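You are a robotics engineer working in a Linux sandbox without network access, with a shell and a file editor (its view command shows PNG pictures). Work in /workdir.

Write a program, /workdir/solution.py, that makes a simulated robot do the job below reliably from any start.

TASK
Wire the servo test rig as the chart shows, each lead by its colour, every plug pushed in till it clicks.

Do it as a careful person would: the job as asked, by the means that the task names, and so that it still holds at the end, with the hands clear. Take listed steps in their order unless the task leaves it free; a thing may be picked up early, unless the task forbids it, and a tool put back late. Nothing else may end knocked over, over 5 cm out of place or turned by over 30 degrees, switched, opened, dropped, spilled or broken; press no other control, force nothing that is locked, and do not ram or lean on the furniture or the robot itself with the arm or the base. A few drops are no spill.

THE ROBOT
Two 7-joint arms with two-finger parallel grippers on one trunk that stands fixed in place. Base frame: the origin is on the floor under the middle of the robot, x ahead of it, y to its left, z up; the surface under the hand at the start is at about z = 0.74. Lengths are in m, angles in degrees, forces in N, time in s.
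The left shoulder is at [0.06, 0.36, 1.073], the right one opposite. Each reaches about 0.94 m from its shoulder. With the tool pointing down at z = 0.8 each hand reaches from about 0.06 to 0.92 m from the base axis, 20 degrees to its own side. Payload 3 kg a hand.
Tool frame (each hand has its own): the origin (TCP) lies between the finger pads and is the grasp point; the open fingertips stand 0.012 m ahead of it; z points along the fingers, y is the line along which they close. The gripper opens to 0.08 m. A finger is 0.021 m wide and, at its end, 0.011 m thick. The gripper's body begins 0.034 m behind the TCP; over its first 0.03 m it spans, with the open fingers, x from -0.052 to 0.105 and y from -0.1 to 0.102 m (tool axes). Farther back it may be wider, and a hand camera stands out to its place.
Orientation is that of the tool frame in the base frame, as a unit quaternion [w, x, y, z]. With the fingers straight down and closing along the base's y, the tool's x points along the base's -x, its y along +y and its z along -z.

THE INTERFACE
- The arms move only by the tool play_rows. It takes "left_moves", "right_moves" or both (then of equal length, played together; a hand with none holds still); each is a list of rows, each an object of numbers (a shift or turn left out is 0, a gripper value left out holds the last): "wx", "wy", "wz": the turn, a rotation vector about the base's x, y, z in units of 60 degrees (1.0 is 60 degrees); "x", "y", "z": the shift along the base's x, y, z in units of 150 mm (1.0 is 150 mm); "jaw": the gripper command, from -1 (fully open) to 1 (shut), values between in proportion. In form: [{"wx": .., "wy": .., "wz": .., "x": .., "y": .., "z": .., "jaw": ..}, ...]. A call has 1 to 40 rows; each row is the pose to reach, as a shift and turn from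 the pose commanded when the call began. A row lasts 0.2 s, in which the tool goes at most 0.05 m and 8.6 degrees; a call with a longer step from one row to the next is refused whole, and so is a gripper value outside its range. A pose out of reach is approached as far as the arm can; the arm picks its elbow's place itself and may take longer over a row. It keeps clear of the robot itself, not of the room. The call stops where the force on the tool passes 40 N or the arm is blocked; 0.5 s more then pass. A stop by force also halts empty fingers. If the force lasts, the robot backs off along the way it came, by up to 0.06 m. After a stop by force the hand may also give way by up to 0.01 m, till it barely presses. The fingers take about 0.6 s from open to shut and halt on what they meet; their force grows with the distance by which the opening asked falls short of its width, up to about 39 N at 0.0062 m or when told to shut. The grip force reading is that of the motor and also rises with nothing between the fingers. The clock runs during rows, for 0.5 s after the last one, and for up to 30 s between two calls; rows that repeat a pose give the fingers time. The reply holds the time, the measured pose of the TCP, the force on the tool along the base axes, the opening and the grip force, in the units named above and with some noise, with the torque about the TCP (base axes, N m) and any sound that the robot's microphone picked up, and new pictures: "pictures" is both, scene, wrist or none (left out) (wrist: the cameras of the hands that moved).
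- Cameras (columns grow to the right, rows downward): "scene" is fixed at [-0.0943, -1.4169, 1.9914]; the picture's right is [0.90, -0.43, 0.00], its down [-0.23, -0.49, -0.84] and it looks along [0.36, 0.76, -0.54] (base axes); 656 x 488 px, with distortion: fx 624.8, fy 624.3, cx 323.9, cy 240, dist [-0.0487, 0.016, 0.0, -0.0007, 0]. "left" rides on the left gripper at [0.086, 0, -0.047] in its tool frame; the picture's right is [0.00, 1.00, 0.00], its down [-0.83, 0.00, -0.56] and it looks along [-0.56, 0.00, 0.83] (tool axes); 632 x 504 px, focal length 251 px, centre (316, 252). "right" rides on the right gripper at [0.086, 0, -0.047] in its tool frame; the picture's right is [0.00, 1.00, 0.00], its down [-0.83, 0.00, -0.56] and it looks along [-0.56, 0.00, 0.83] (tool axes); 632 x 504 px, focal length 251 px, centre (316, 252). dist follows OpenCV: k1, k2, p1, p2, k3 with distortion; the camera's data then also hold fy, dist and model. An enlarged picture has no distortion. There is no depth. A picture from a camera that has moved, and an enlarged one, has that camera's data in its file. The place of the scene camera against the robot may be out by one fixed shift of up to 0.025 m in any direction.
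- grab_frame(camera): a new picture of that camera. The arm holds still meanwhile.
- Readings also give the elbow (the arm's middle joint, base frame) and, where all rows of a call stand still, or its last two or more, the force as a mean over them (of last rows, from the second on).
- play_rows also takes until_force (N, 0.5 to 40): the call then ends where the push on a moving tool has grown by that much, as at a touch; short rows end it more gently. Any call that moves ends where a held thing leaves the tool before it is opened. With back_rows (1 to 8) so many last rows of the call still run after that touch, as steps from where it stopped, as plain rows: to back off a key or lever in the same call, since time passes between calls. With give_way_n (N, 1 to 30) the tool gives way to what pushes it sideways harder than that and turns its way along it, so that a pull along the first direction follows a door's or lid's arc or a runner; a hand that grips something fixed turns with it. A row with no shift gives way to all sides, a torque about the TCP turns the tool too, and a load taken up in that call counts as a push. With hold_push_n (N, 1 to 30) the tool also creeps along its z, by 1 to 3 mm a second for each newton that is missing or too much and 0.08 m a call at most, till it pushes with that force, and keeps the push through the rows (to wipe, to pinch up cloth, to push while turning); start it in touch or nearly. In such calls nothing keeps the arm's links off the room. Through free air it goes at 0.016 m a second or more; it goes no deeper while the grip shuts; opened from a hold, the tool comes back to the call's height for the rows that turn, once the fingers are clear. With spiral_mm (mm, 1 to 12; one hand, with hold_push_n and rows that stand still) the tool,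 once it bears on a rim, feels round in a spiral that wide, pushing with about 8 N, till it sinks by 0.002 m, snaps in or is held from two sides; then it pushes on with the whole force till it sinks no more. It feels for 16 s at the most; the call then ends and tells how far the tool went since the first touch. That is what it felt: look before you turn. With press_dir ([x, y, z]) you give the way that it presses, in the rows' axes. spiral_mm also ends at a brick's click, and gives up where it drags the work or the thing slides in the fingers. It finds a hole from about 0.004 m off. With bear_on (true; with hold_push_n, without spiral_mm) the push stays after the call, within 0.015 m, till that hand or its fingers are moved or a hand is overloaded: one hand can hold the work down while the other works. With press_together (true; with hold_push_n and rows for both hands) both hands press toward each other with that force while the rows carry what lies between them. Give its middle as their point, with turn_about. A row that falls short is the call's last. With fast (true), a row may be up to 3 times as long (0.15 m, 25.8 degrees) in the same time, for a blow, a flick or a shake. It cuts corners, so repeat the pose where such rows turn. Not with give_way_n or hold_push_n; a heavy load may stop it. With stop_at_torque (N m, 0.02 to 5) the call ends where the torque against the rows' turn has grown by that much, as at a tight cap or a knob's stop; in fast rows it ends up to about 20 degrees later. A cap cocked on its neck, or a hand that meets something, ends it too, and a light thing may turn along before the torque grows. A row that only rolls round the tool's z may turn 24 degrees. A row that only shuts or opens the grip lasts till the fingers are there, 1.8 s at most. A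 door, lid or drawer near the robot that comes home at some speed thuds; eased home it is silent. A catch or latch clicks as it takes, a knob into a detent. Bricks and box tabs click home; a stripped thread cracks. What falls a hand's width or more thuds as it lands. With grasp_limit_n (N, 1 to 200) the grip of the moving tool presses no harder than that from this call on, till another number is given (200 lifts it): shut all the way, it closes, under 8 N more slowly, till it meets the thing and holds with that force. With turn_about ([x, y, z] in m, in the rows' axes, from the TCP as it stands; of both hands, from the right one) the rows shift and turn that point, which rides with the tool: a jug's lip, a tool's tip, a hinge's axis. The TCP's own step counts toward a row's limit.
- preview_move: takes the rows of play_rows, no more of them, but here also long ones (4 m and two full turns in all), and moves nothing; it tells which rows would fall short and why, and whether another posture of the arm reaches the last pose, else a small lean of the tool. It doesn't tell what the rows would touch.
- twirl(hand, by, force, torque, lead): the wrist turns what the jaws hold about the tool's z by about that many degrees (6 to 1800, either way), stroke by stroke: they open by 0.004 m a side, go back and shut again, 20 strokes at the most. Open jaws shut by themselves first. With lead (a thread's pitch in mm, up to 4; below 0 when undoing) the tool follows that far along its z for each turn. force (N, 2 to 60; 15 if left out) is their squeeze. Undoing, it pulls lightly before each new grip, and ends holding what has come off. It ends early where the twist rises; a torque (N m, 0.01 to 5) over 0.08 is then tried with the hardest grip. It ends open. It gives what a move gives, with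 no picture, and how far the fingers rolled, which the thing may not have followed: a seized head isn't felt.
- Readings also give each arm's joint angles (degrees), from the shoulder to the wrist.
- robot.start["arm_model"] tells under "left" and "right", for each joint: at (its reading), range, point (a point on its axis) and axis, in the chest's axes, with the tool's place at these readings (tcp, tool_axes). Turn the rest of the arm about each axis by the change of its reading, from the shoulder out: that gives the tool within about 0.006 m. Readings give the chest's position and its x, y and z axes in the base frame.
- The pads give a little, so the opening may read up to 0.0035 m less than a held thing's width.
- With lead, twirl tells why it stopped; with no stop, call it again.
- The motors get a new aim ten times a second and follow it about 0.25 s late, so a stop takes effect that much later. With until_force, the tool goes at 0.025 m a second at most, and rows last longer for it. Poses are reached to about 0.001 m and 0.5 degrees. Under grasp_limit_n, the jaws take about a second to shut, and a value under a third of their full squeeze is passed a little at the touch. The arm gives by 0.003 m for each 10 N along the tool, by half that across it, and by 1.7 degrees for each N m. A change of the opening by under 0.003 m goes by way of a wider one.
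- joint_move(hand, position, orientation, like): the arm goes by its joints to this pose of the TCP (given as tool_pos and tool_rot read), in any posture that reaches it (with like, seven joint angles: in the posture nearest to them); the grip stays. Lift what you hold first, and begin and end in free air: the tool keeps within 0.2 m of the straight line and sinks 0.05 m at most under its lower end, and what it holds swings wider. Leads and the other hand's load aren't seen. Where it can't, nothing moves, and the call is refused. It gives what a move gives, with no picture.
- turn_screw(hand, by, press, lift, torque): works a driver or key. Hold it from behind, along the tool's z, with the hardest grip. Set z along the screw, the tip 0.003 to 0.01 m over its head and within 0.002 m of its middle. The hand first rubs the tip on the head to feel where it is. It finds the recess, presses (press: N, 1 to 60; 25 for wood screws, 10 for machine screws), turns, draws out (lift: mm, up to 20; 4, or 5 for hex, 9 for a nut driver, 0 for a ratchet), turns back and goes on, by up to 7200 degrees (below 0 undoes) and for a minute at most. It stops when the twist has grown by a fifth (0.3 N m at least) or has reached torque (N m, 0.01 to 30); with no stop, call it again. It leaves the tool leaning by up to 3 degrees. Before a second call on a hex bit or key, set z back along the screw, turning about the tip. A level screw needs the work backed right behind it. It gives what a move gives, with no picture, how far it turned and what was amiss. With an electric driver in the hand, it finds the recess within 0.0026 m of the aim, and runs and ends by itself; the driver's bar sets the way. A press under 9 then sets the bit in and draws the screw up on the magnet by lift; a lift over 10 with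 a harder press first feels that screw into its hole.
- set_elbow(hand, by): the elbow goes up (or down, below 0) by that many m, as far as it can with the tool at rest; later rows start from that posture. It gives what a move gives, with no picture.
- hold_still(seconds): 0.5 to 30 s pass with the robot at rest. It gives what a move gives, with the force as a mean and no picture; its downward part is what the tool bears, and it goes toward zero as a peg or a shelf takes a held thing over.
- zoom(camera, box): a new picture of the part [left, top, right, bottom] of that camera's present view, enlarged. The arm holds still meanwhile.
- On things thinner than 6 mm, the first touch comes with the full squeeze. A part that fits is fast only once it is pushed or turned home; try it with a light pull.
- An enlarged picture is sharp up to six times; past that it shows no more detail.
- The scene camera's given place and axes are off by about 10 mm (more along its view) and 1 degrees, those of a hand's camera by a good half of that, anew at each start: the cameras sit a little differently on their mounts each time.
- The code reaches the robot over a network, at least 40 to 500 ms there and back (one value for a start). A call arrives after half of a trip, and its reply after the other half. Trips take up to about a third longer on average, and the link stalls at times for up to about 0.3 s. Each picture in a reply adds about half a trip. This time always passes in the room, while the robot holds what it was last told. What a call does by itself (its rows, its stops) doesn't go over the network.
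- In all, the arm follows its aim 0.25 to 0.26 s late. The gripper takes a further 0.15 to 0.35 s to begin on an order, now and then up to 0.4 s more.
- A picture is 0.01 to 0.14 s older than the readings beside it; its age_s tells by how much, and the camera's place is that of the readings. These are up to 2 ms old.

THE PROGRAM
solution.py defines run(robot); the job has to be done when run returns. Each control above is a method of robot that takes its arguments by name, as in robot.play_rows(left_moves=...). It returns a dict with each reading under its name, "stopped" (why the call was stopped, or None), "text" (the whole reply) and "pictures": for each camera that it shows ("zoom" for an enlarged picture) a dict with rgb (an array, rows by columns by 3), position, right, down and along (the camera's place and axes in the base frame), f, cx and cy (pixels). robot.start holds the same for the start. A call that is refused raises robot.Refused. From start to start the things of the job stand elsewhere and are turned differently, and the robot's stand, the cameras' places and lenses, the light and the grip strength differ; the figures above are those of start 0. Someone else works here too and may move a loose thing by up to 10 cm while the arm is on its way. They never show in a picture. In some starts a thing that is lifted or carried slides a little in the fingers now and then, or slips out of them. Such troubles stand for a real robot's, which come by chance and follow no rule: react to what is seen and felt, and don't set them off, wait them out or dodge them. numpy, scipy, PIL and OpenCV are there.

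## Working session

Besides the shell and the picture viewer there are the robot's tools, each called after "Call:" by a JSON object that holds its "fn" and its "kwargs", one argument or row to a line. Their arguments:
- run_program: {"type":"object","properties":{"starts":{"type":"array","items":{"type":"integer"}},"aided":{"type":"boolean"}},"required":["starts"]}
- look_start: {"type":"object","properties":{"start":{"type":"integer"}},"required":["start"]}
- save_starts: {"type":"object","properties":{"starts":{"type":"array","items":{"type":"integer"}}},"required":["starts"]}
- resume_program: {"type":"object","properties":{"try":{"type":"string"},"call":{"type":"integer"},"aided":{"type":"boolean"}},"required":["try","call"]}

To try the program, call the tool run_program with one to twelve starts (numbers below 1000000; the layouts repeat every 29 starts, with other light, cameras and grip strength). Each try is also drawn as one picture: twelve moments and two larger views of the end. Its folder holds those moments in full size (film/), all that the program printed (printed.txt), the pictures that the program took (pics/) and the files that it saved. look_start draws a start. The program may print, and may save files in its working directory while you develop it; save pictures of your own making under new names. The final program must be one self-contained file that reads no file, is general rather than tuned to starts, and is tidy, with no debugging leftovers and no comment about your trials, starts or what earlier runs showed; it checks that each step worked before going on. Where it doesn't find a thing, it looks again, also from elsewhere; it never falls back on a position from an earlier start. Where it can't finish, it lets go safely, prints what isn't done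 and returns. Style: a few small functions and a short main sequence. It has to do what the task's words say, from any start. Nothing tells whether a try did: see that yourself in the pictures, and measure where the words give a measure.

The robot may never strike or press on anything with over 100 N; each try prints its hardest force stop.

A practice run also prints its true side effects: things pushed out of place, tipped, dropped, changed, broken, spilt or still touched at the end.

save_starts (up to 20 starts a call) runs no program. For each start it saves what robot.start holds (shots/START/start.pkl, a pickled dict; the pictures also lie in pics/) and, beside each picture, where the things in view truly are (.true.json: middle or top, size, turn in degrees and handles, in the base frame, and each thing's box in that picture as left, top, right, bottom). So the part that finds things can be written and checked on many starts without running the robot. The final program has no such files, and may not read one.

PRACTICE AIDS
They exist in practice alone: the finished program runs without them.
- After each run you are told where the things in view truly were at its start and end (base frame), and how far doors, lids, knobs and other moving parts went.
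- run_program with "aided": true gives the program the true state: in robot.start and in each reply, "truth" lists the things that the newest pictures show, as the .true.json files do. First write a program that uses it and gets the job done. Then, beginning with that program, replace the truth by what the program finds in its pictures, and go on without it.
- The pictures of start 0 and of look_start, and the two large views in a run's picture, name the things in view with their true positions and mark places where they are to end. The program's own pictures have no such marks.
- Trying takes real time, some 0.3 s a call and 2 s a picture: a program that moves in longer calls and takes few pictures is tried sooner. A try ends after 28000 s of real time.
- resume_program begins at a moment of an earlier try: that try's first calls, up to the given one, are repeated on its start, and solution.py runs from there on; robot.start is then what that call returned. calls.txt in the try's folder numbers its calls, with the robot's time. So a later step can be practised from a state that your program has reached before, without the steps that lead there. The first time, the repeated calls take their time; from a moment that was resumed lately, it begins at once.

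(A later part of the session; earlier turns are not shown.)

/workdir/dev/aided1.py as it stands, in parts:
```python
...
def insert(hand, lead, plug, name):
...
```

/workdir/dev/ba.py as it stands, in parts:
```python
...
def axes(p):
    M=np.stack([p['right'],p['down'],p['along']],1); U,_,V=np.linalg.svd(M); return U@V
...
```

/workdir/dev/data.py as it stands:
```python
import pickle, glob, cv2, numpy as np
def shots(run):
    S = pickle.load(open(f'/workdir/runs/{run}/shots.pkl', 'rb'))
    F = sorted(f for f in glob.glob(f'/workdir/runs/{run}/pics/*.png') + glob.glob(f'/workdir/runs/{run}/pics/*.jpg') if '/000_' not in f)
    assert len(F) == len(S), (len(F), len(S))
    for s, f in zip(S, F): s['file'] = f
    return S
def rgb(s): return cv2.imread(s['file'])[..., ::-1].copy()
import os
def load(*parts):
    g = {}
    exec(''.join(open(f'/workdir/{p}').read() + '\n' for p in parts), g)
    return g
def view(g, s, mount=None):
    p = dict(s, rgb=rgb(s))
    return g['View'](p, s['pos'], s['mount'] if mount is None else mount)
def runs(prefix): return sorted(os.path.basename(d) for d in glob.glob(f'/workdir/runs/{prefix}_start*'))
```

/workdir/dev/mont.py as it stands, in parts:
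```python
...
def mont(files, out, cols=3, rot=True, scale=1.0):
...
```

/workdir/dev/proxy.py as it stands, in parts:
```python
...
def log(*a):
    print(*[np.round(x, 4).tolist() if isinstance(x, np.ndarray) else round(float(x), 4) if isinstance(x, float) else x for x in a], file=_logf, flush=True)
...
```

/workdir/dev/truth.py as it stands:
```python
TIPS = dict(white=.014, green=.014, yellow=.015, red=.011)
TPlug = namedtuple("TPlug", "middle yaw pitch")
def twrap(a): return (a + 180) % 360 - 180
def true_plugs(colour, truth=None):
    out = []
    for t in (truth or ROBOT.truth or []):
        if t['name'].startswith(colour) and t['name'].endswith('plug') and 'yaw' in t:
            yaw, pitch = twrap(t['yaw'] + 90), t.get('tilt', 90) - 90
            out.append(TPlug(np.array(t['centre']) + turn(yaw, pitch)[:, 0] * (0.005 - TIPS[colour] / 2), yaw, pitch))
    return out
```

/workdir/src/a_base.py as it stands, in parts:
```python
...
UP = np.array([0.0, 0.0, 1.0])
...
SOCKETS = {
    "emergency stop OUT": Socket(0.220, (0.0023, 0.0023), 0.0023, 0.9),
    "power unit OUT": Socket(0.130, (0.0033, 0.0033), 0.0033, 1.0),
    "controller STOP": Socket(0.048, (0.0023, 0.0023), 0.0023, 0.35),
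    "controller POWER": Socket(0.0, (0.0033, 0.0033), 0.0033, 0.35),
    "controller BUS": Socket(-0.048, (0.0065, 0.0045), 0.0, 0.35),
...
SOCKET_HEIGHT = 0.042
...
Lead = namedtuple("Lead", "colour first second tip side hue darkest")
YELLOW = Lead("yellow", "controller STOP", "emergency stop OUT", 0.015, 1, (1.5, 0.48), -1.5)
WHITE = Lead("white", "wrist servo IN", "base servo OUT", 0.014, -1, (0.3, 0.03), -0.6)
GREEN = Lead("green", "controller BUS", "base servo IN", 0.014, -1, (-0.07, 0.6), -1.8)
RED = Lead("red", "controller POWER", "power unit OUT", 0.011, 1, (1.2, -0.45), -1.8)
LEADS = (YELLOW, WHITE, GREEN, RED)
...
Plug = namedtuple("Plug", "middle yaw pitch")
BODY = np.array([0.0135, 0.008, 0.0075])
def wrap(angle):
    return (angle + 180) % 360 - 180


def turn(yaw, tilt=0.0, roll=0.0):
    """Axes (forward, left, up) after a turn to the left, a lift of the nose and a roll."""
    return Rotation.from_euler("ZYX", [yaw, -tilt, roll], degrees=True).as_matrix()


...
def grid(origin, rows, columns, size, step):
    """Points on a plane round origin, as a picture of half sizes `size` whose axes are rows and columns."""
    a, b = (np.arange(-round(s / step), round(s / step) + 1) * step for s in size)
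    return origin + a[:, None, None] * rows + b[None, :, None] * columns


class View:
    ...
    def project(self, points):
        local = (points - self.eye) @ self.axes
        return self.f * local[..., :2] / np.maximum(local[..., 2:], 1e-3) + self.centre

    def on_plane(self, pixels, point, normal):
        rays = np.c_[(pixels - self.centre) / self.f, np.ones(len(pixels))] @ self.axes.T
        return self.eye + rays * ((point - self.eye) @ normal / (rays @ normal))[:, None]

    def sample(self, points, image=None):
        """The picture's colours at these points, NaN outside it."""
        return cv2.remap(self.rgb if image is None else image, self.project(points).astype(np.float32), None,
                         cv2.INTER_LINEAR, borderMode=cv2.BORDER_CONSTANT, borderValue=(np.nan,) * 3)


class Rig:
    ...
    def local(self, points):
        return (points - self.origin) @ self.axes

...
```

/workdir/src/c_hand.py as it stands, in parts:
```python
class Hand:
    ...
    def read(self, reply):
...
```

```bash
cd /workdir && kill -- -$(cat /tmp/bash_jobs.1000/dc2dcf4dc3e1/pid); grep -v "\[ *-\?0\.0[01][0-9]\? \|\[-\?0\.  \|\[ 0\.  " /tmp/a.txt | awk '!($4=="FALSE" && $5<0.55)' | cut -c5-100 | head -50; cat >> dev/data.py <<'E'
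def prep(g, run, S, k, M):
    s = S[k]; v = view(g, s, M[run, s['side']] if M else None); rig = g['Rig'](s['rig'])
    f = [x for x in S if x['who'][1] == 'find_plugs' and x['side'] == s['side']][0]
    v.bench_tone = g['bench_tone'](view(g, f, M[run, s['side']] if M else None), rig)
    return v, rig
def overlay(g, v, lead, plugs, show_map=False):
    im = v.rgb[..., ::-1].astype(np.uint8).copy()
    if show_map: im = (im * .45 + g['colour_map'](v, lead)[..., None] * 140).astype(np.uint8)
    for p, col in plugs:
        for part in g['plug_parts'](lead)[:2]:
            c = v.project(p.middle + part @ g['turn'](p.yaw, p.pitch).T)
            cv2.polylines(im, [(cv2.convexHull(c.astype(np.float32)) * 16).astype(np.int32)], True, col, 1, cv2.LINE_AA, 4)
    return im
E
python3 - <<'E'
import sys; sys.path.insert(0,'/workdir/dev')
from data import *; from mont import mont
g=load('src/a_base.py','src/b_rig.py','src/d_see.py','dev/truth.py'); M=pickle.load(open('/workdir/dev/mounts.pkl','rb')); L={l.colour:l for l in g['LEADS']}
ims=[]
for run,k,c in (('010_start9',41,'yellow'),('010_start9',45,'yellow'),('010_start9',50,'white'),('010_start9',59,'green'),('010_start9',72,'red'),('010_start5',54,'white'),('010_start5',68,'red'),('010_start26',59,'green')):
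    S=shots(run); v,rig=prep(g,run,S,k,M); q=min(g['true_plugs'](c,S[k]['truth']),key=lambda p:np.linalg.norm(p.middle-v.tcp)); p=g['held_plug'](v,rig,L[c],-25)
    ims.append(overlay(g,v,L[c],[(q,(255,255,0))]+([(p,(255,0,255))] if p else [])))
mont(ims,'/workdir/pics/m.png',4,True,0.75)
E
```

```text
start1 26 white FALSE 0.58 [-0.064 -0.547 -0.035]
start1 28 white FALSE 0.61 [-0.064 -0.546 -0.035]
start1 30 white FALSE 0.64 [-0.064 -0.544 -0.035]
start1 48 white FALSE 0.6 [-0.064 -0.546 -0.035]
start1 52 white FALSE 0.59 [-0.064 -0.545 -0.035]
start1 57 white FALSE 0.6 [-0.064 -0.543 -0.035]
start1 61 white FALSE 0.59 [-0.064 -0.544 -0.035]
start12 52 white FALSE 0.7 [-0.135 -0.559 -0.035]
start12 61 green weak 0.99 -125 55.0
start12 65 green weak 0.98 163 -17.0
start12 69 green weak 0.98 161 -20.0
start12 73 green weak 0.99 159 -22.0
start12 77 green weak 0.98 158 -22.0
start13 26 white FALSE 0.61 [-0.153 -0.146 -0.035]
start13 57 white FALSE 0.55 [-0.134 -0.548 -0.035]
start13 61 white FALSE 0.55 [-0.134 -0.548 -0.035]
start16 26 white FALSE 0.61 [-0.064 -0.546 -0.035]
start16 28 white FALSE 0.56 [-0.065 -0.54  -0.035]
start16 48 white FALSE 0.57 [-0.064 -0.544 -0.035]
start16 52 white FALSE 0.59 [-0.064 -0.546 -0.035]
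start16 57 white FALSE 0.57 [-0.064 -0.544 -0.035]
start16 57 white FALSE 0.55 [-0.135 -0.551 -0.035]
start16 61 white FALSE 0.66 [-0.136 -0.563 -0.035]
start17 26 white FALSE 0.61 [-0.065 -0.54  -0.035]
start17 28 white FALSE 0.59 [-0.065 -0.54  -0.035]
start17 30 white FALSE 0.64 [-0.065 -0.544 -0.035]
start17 48 white FALSE 0.62 [-0.065 -0.541 -0.035]
start17 52 white FALSE 0.64 [-0.064 -0.541 -0.035]
start17 57 white FALSE 0.61 [-0.065 -0.541 -0.035]
start17 61 white FALSE 0.6 [-0.064 -0.541 -0.035]
start17 61 white FALSE 0.62 [-0.065 -0.528 -0.035]
start25 26 white FALSE 0.57 [-0.158 -0.087 -0.035]
start25 48 white FALSE 0.66 [-0.135 -0.561 -0.035]
start25 61 white FALSE 0.8
```

View /workdir/pics/m.png

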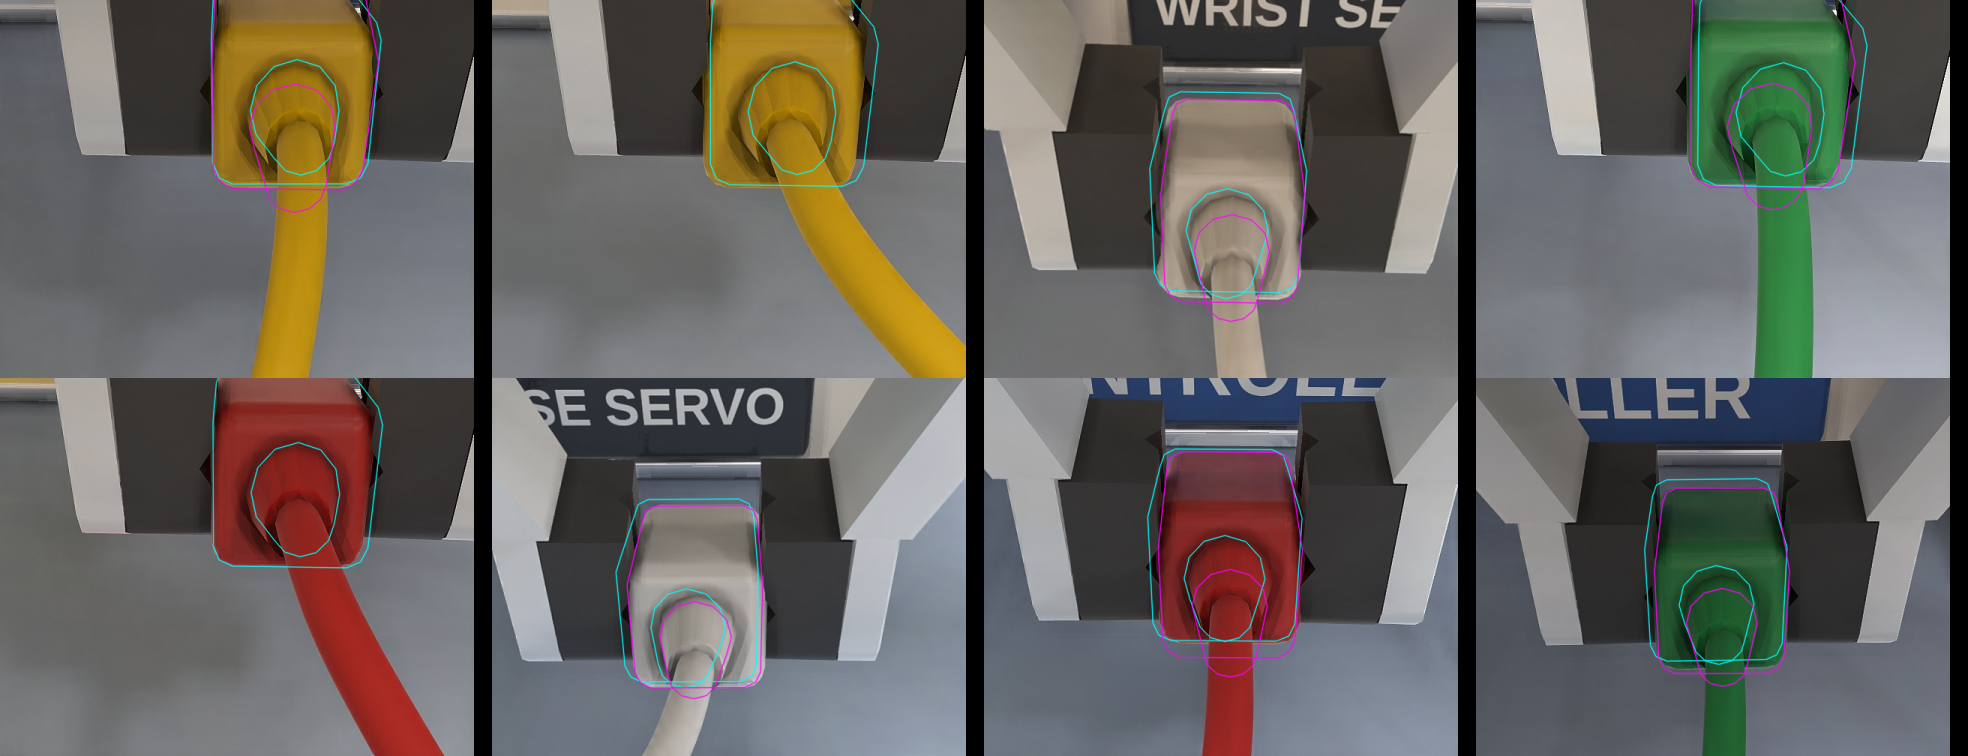

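```bash
cd /workdir && python3 - <<'E'
import sys; sys.path.insert(0,'/workdir/dev')
from data import *; from mont import mont
g=load('src/a_base.py','src/b_rig.py','src/d_see.py','dev/truth.py'); M=pickle.load(open('/workdir/dev/mounts.pkl','rb')); L={l.colour:l for l in g['LEADS']}
ims=[]
for run,k,c in (('010_start25',37,'yellow'),('010_start25',53,'white'),('010_start9',53,'white'),('010_start1',35,'red')):
    S=shots(run); v,rig=prep(g,run,S,k,M); q=min(g['true_plugs'](c,S[k]['truth']),key=lambda p:np.linalg.norm(p.middle-v.tcp)); p=g['lying_plug'](v,rig,L[c],q)
    ims.append(overlay(g,v,L[c],[(q,(255,255,0))]+([(p,(255,0,255))] if p else []),True))
for run,k,c in (('010_start13',26,'white'),('010_start17',30,'white'),('010_start12',52,'white'),('010_start25',26,'white')):
    S=shots(run); v,rig=prep(g,run,S,k,M); P=g['loose_plugs'](v,rig,L[c]); print([round(s,2) for s,_ in g['loose_plugs'].found])
    ims.append(overlay(g,v,L[c],[(p,(255,0,255)) for p in P],True))
mont(ims,'/workdir/pics/m.png',4,True,0.75)
E
```

```text
[np.float64(0.99), np.float64(0.98), np.float64(0.61), np.float64(-0.02), np.float64(0.0)]
[np.float64(0.98), np.float64(0.98), np.float64(0.0), np.float64(0.64), np.float64(0.53)]
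[np.float64(0.99), np.float64(-0.03), np.float64(0.0), np.float64(0.7), np.float64(0.91)]
[np.float64(0.99), np.float64(0.98), np.float64(-0.02), np.float64(0.57)]
```

View /workdir/pics/m.png

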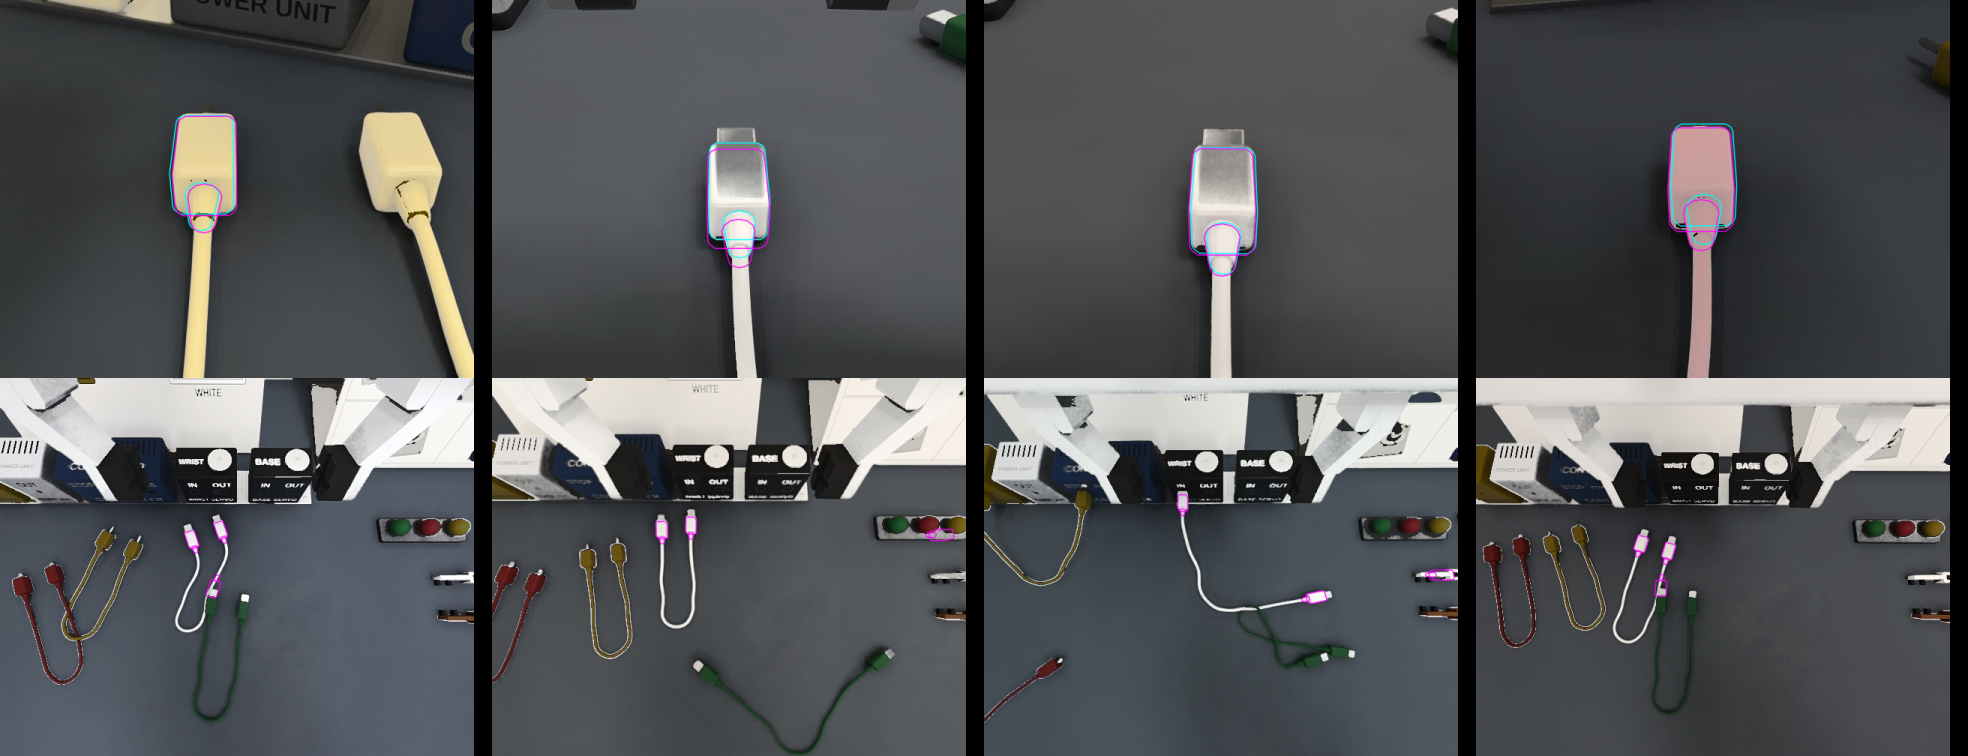

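```bash
cd /workdir && sed -i 's/(1.5, 0.48), -1.5)/(1.5, 0.48), -2.5)/; s/(-0.07, 0.6), -1.8)/(-0.07, 0.6), -2.0)/; s/(1.2, -0.45), -1.8)/(1.2, -0.45), -2.5)/' src/a_base.py && cat > src/d_see.py <<'E'
def tones(rgb):
    """Warmth, greenness and brightness; shading leaves the first two alone, and blown-out white counts as warm."""
    red, green, blue = np.moveaxis(np.log(rgb + 8), -1, 0)
    glare = np.clip((rgb.min(-1) - 205) / 40, 0, 1)
    return np.stack([red - blue + 0.13 * glare, green - (red + blue) / 2, (red + green + blue) / 3], -1)


def bench_tone(view, rig):
    below = view.eye * [1, 1, 0] + rig.bench * UP
    return np.nanmedian(tones(view.sample(grid(below, *rig.axes.T[:2], (0.1, 0.2), 0.004))), (0, 1))


def colour_map(view, lead):
    """For each pixel, from 0 to 1, how surely it has the lead's colour."""
    tone, size = tones(cv2.GaussianBlur(view.rgb, (0, 0), 0.7)) - view.bench_tone, np.linalg.norm(lead.hue)
    along, across = tone[..., :2] @ lead.hue / size, tone[..., :2] @ [-lead.hue[1], lead.hue[0]] / size
    fits = (np.abs(across) < 0.07 + 0.3 * along) & (along < 1.6 * size) & (tone[..., 2] > lead.darkest)
    return (np.clip((along / size - 0.2) / 0.3, 0, 1) * fits).astype(np.float32)


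def plug_parts(lead):
    """Corner points of a plug's body, boot, first bit of cable and tip, in its own axes."""
    signs = np.array([[x, y, z] for x in (-1, 1) for y in (-1, 1) for z in (-1, 1)])
    ring = np.array([[0, np.cos(a), np.sin(a)] for a in np.arange(8) * np.pi / 4])
    body = np.vstack([signs * (BODY - 0.002 + bulge) for bulge in np.r_[0.002 * np.eye(3), 0.0014 * (1 - np.eye(3))]])
    boot, cable = (np.vstack([ring * r - [BODY[0] + x, 0, 0] for x, r in ends])
                   for ends in (((0, 0.0044), (0.01, 0.0029)), ((0.01, 0.002), (0.02, 0.002))))
    return body, boot, cable, signs * [lead.tip / 2, 0.0065, 0.0045] + [BODY[0] + lead.tip / 2, 0, 0]


class Outline:
    """Compares a plug's silhouette with a colour map round a point. The last of the parts may show any colour."""

    def __init__(self, view, colours, parts, point, radius):
        points = grid(point, *view.axes.T[:2], (radius, radius), radius / 32)
        seen = view.sample(points, colours)
        self.pixels, self.seen = view.project(points)[np.isfinite(seen)], seen[np.isfinite(seen)]
        self.view, self.parts, self.soft = view, parts, radius / 20
        self.scale = view.f / ((point - view.eye) @ view.axes[:, 2])

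    def outside(self, plug):
        """For each part, how far every sample lies outside its silhouette, in m."""
        distances = []
        for part in self.parts:
            corners = self.view.project(plug.middle + part @ turn(plug.yaw, plug.pitch).T)
            hull = corners[cv2.convexHull(corners.astype(np.float32), returnPoints=False).ravel()]
            normals = (np.roll(hull, -1, 0) - hull)[:, ::-1] * [1, -1]
            normals /= np.linalg.norm(normals, axis=1, keepdims=True) + 1e-9
            distances.append((normals @ self.pixels.T - np.sum(hull * normals, 1)[:, None]).max(0) / self.scale)
        return np.array(distances)

    def misses(self, plug):
        cover = np.clip(0.5 - self.outside(plug) / self.soft, 0, 1)
        drawn = cover[:-1].max(0)
        return drawn - self.seen * (1 - cover[-1] * (1 - drawn))

    def cost(self, plug):
        return np.sum(self.misses(plug) ** 2)

    def fit(self, pose, start, spread):
        """The best plug among all pose(values), the values being held loosely to their start."""
        best = least_squares(lambda steps: np.r_[self.misses(pose(start + steps * spread)), steps],
                             np.zeros(len(start)), method="lm", xtol=1e-3, ftol=1e-4, max_nfev=120)
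        return pose(start + best.x * spread)

    def score(self, plug):
        """Near 1 where the body and the boot have the colour and what lies round the body has not."""
        away = self.outside(plug)
        around = (away.min(0) > 0.0015) & (away[0] < 0.005)
        *filled, spill = (self.seen[part].sum() / max(part.sum(), 3) for part in (*(away[:-1][:2] < -0.0008), around))
        return min(filled) - spill


def fit_lying(outline, rig, middle, yaw):
    return outline.fit(lambda v: Plug(np.r_[v[:2], rig.bench + BODY[2]], wrap(v[2]), 0.0),
                       np.r_[middle[:2], yaw], [0.01, 0.01, 30])


def loose_plugs(view, rig, lead):
    """The lead's plugs that lie on the bench in a picture from above, the surest first."""
    middle = rig.point(-0.25, rig.local(view.eye)[1], BODY[2] - SOCKET_HEIGHT)
    points, colours, found = grid(middle, *rig.axes.T[:2], (0.24, 0.4), 0.001), colour_map(view, lead), []
    top = np.nan_to_num(view.sample(points, colours))
    blobs = cv2.GaussianBlur(top, (0, 0), 5) - cv2.GaussianBlur(top, (0, 0), 20)
    for _ in range(8):
        i, j = np.unravel_index(blobs.argmax(), blobs.shape)
        if blobs[i, j] < 0.4:
            break
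        cv2.circle(blobs, (int(j), int(i)), 15, 0, -1)
        outline = Outline(view, colours, plug_parts(lead), points[i, j], 0.045)
        yaw = min(range(0, 360, 20), key=lambda yaw: outline.cost(Plug(points[i, j], yaw, 0.0)))
        plug = min((fit_lying(outline, rig, points[i, j], yaw + flip) for flip in (0, 180)), key=outline.cost)
        nose = plug.middle + (BODY[0] + lead.tip) * turn(plug.yaw)[:, 0]
        if rig.local(nose)[0] < 0.006 and all(np.linalg.norm(plug.middle - old.middle) > 0.012 for _, old in found):
            found.append((outline.score(plug), plug))
    loose_plugs.found = found
    return [plug for score, plug in sorted(found, key=lambda item: -item[0]) if score > 0.72]


def lying_plug(view, rig, lead, plug):
    """The plug's pose from a close picture, or None if it is no longer there."""
    colours = colour_map(view, lead)
    for radius in (0.05, 0.034):
        outline = Outline(view, colours, plug_parts(lead), plug.middle, radius)
        plug = fit_lying(outline, rig, plug.middle, plug.yaw)
    lying_plug.score = outline.score(plug)
    return plug if outline.score(plug) > 0.6 else None


def held_plug(view, rig, lead, pitch):
    """The plug between the fingers, whose pads hide a little of its sides, or None. Expected at this pitch."""
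    def pose(values):
        return Plug(view.tcp + turn(rig.yaw, pitch) @ values[:3], rig.yaw, values[3])

    start, (body, boot, _, _) = np.array([0.0045, 0.0, -0.008, pitch]), plug_parts(lead)
    outline = Outline(view, colour_map(view, lead), (body * [1, 0.96, 1], boot), pose(start).middle, 0.022)
    plug = outline.fit(pose, start, [0.002, 0.002, 0.003, 5])
    held_plug.score = outline.score(plug)
    return plug if outline.score(plug) > 0.6 else None


def socket_gap(view, rig, lead, name):
    """How far the lead's plug stands out of a socket, or None. Only what shows against the bench is used."""
    def pose(values):
        return Plug(rig.point(-BODY[0] - values[0], SOCKETS[name].left + values[1]), rig.yaw, 0.0)

    body, boot, _, tip = plug_parts(lead)
    outline = Outline(view, colour_map(view, lead), (body, boot, tip), pose([0.014, 0.0]).middle, 0.03)
    clear = rig.local(view.on_plane(outline.pixels, rig.bench * UP, UP))[:, 0] < -0.008
    outline.pixels, outline.seen = outline.pixels[clear], outline.seen[clear]
    gap = min(np.arange(0, lead.tip, 0.002), key=lambda gap: outline.cost(pose([gap, 0.0])))
    plug = outline.fit(pose, np.array([gap, 0.0]), [0.01, 0.001])
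    gap = -rig.local(plug.middle)[0] - BODY[0]
    socket_gap.score = outline.score(plug), gap
    return gap if outline.score(plug) > 0.6 and gap < lead.tip else None


def cable_points(view, rig, lead, plug):
    """Points and headings along the cable on the bench, from the plug's boot on as far as it can be followed."""
    colours, yaw = cv2.GaussianBlur(colour_map(view, lead), (0, 0), 1), plug.yaw
    point = plug.middle - 0.024 * turn(yaw)[:, 0] - 0.004 * UP
    for _ in range(16):
        yaws = yaw + np.arange(-40, 41, 4)
        ways = np.array([-turn(yaw)[:, 0] for yaw in yaws])
        seen = np.nan_to_num(view.sample(point + ways[:, None] * np.linspace(0.003, 0.012, 7)[:, None], colours)).mean(1)
        if seen.max() < 0.4:
            return
        yaw = np.average(yaws, weights=seen > 0.9 * seen.max())
        point = point - 0.008 * turn(yaw)[:, 0]
        yield point, wrap(yaw)
E
export OMP_NUM_THREADS=1 OPENBLAS_NUM_THREADS=1; (timeout 540 python3 dev/t5.py find_plugs 010_start{9,12,13,17,25} > /tmp/a.txt 2>&1 &  python3 dev/t5.py pick > /tmp/b.txt 2>&1; python3 dev/t5.py plug_in 010_start{1,5,12,13,15,16,17,25,26} > /tmp/c.txt 2>&1; wait); awk '!($4=="FALSE" && $5<0.66)' /tmp/a.txt | tail -20; tail -n 12 /tmp/b.txt; tail -n 25 /tmp/c.txt
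```

```text
010_start12 65 white FALSE 0.69 [-0.135 -0.558 -0.035]
010_start12 65 green weak 0.98 163 -17.0
010_start12 69 white FALSE 0.68 [-0.135 -0.559 -0.035]
010_start12 69 green weak 0.99 161 -20.0
010_start12 73 white FALSE 0.71 [-0.135 -0.557 -0.035]
010_start12 73 green weak 0.99 159 -22.0
010_start12 77 green weak 0.99 159 -22.0
010_start17 48 white FALSE 0.67 [-0.136 -0.557 -0.035]
010_start17 61 white FALSE 0.67 [-0.135 -0.557 -0.035]
010_start25 28 white FALSE 0.81 [-0.135 -0.579 -0.035]
010_start25 48 white FALSE 0.66 [-0.136 -0.561 -0.035]
010_start25 57 white FALSE 0.73 [-0.135 -0.577 -0.035]
010_start25 57 white FALSE 0.7 [-0.137 -0.561 -0.035]
010_start25 61 white FALSE 0.79 [-0.135 -0.577 -0.035]
010_start25 61 white FALSE 0.69 [-0.137 -0.56  -0.035]
white 45 mean [0.98 1.42 0.52] sd [0.01 0.68 0.4 ] min [0.95 0.29 0.03] max [0.99 3.16 1.56]
green 69 mean [ 0.99  1.51 13.48] sd [1.000e-02 1.260e+00 4.643e+01] min [0.93 0.11 0.  ] max [  1.     6.14 180.  ]
red 65 mean [0.99 1.07 0.44] sd [0.01 0.45 0.33] min [0.95 0.13 0.  ] max [1.   2.38 1.32]
yellow 45 mean [0.98 1.65 0.33] sd [0.   0.79 0.27] min [0.97 0.18 0.  ] max [0.99 3.83 0.97]
155.1356918811798
010_start12 70 green [ 0.67 14.57 -0.9  -2.83] 0.747
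010_start12 74 green NONE 0.31684771991350735
010_start12 78 green [ 0.69 14.    0.38  1.01] 0.747
010_start25 27 green [ 0.98 -2.17  0.8  -0.39] 0.747
010_start25 29 green [ 0.99 -2.1   0.34  0.3 ] 0.747
010_start25 58 green [ 1.   -2.21  0.61  0.19] 0.747
010_start5 58 green [ 0.99 -2.43 -0.45 -0.39] 0.747
green 41 mean [ 0.97 -0.37  0.02 -0.06] sd [0.07 3.39 0.49 0.62] min [ 0.67 -2.67 -0.9  -2.83] max [ 1.   14.57  0.99  1.31]
white 30 mean [ 0.99 -0.71  0.08  0.1 ] sd [0.01 0.6  0.47 0.35] min [ 0.98 -1.68 -0.72 -0.62] max [1.   0.73 1.3  0.86]
red 40 mean [ 1.   -0.95  0.15 -0.05] sd [0.01 0.62 0.44 0.4 ] min [ 0.97 -2.6  -0.88 -0.85] max [1.   0.19 0.92 0.92]
yellow 30 mean [ 0.93 -1.31 -0.15 -0.05] sd [0.03 0.54 0.41 0.35] min [ 0.86 -2.16 -0.79 -0.74] max [0.97 0.05 0.94 0.54]
21.086608171463013
010_start1 45 yellow [ 0.75 -3.36 -0.81 -0.62 -1.17 -1.17]
010_start5 68 red [ 0.94 -0.33 -0.66 -0.84  4.26  1.17]
010_start12 50 white [ 0.91  1.99 -0.43 -1.02  4.84  1.26]
010_start12 54 white [ 0.9   1.93 -0.21 -1.03  4.79  1.23]
010_start12 63 green [  0.67   7.93   0.37   2.63 -62.5  -26.82]
010_start12 67 green [ 6.900e-01  5.840e+00  6.000e-02  3.520e+00 -6.297e+01 -2.615e+01]
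010_start12 71 green NONE 0.5800436965955702
010_start12 75 green [  0.66   5.48   0.15   3.33 -63.02 -26.37]
010_start12 79 green [  0.73   5.61  -0.13   3.58 -63.18 -26.19]
010_start15 50 white [ 0.93  2.7  -0.63 -1.27  6.2   1.66]
010_start15 54 white [ 0.93  1.59 -0.12 -0.45  4.11  1.49]
010_start16 50 white [ 0.95  3.16 -0.02 -1.66  9.53  2.83]
010_start16 54 white [ 0.95  1.51 -0.13 -1.17  4.51  0.96]
010_start17 50 white [ 0.97  1.23  0.52 -0.73  7.04  2.59]
010_start25 50 white [ 0.95  1.22  0.51 -1.3   4.01  0.59]
yellow 18 mean [ 0.88 -1.95 -0.16  0.05 -0.12 -0.01] sd [0.07 0.57 0.46 0.48 0.9  0.74] min [ 0.75 -3.36 -0.81 -0.88 -2.42 -2.03] max [ 0.94 -1.19  1.19  0.82  1.29  1.16]
white 18 mean [ 0.92  1.36 -0.01 -0.83  3.78  0.95] sd [0.03 0.87 0.72 0.54 2.09 0.83] min [ 0.87 -0.54 -0.95 -1.66  1.17 -0.64] max [0.97 3.16 1.38 0.22 9.53 2.83]
green 21 mean [  0.9    0.76  -0.     0.05 -10.89  -5.08] sd [ 0.1   2.74  0.52  1.65 25.25 10.35] min [  0.66  -2.38  -0.86  -1.46 -63.18 -26.82] max [0.97 7.93 1.18 3.58 2.79 1.28]
red 18 mean [ 0.95 -1.22 -0.16 -0.05  0.75  0.3 ] sd [0.01 0.65 0.45 0.59 1.31 0.79] min [ 0.93 -2.39 -1.03 -1.33 -1.09 -1.12] max [ 0.96 -0.24  0.83  0.98  4.26  1.49]
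9.059137105941772
```

```bash
cd /workdir && python3 - <<'E'
import sys; sys.path.insert(0,'/workdir/dev')
from data import *; from mont import mont
g=load('src/a_base.py','src/b_rig.py','src/d_see.py','dev/truth.py'); M=pickle.load(open('/workdir/dev/mounts.pkl','rb')); L={l.colour:l for l in g['LEADS']}
ims=[]
for run,k,c in (('010_start16',50,'white'),('010_start17',50,'white'),('010_start15',50,'white'),('010_start1',45,'yellow')):
  for m in (0,1):
    S=shots(run); v,rig=prep(g,run,S,k,M); q=min(g['true_plugs'](c,S[k]['truth']),key=lambda p:np.linalg.norm(p.middle-v.tcp)); p=g['held_plug'](v,rig,L[c],-25)
    ims.append(overlay(g,v,L[c],[(q,(255,255,0))]+([(p,(255,0,255))] if p else []),True) if m else overlay(g,v,L[c],[]))
mont(ims[::2]+ims[1::2],'/workdir/pics/m.png',4,True,0.75)
E
```

```text
(no output)
```

View /workdir/pics/m.png

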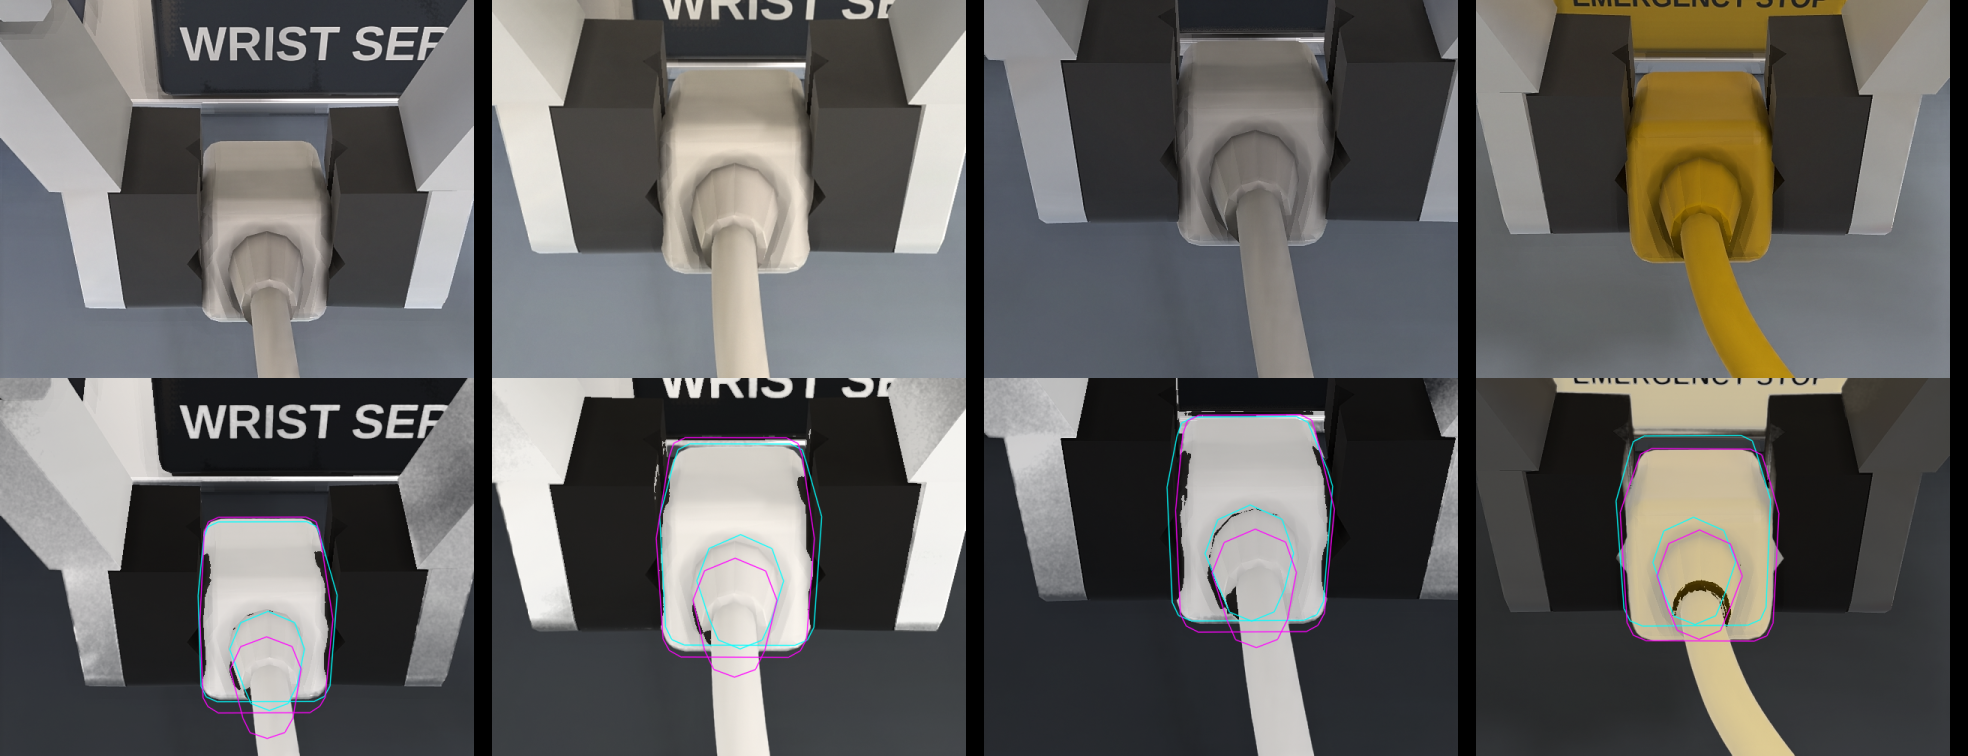

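```bash
cd /workdir && python3 - <<'E'
s=open('src/d_see.py').read()
a=s.index("    start, (body, boot, _, _)"); b=s.index("    plug = outline.fit(pose, start, [0.002")
s=s[:a]+'''    start, (body, _, _, tip) = np.array([0.0045, 0.0, -0.008, pitch]), plug_parts(lead)
    colours = colour_map(view, lead)
    for kind, size in ((cv2.MORPH_CLOSE, 0.0008), (cv2.MORPH_OPEN, 0.0065)):
        colours = cv2.morphologyEx(colours, kind, np.ones((3, round(size * view.f / 0.08) | 1)))
    outline = Outline(view, colours, (body * [1, 0.97, 1], tip), pose(start).middle, 0.022)
'''+s[b:]
open('src/d_see.py','w').write(s)
E
export OMP_NUM_THREADS=1 OPENBLAS_NUM_THREADS=1; python3 dev/t5.py plug_in 010_start{1,5,13,15,16,17,25,26} | tail -12
```

```text
010_start1 68 red [ 1.   -3.   -0.43  0.07 -1.11 -0.45]
010_start13 54 white [ 0.93  3.16  0.08 -1.89  0.81 -1.5 ]
010_start16 50 white [ 1.    3.58  0.   -0.96  2.1   0.03]
yellow 16 mean [ 0.92 -1.83 -0.11  0.2  -1.74 -0.62] sd [0.07 0.67 0.46 0.52 0.6  0.63] min [ 0.76 -2.78 -0.84 -0.95 -2.9  -2.19] max [ 1.   -0.42  1.18  0.96 -0.68  0.32]
white 16 mean [ 0.97  1.65 -0.02 -0.68  0.71 -0.34] sd [0.02 1.   0.77 0.56 1.07 0.61] min [ 0.93  0.   -1.13 -1.89 -0.9  -1.5 ] max [1.   3.58 1.32 0.26 2.66 0.52]
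green 16 mean [ 1.   -0.61 -0.02 -0.57 -1.   -1.05] sd [0.   0.44 0.58 0.55 0.65 0.55] min [ 1.   -1.88 -0.91 -1.34 -2.52 -1.75] max [1.   0.   1.14 0.7  0.04 0.4 ]
red 16 mean [ 1.   -1.57 -0.14  0.32 -1.75 -0.51] sd [0.   0.84 0.46 0.61 0.54 0.7 ] min [ 0.99 -3.   -1.01 -0.96 -2.94 -1.76] max [ 1.    0.22  0.85  1.39 -1.11  0.84]
5.626782178878784
```

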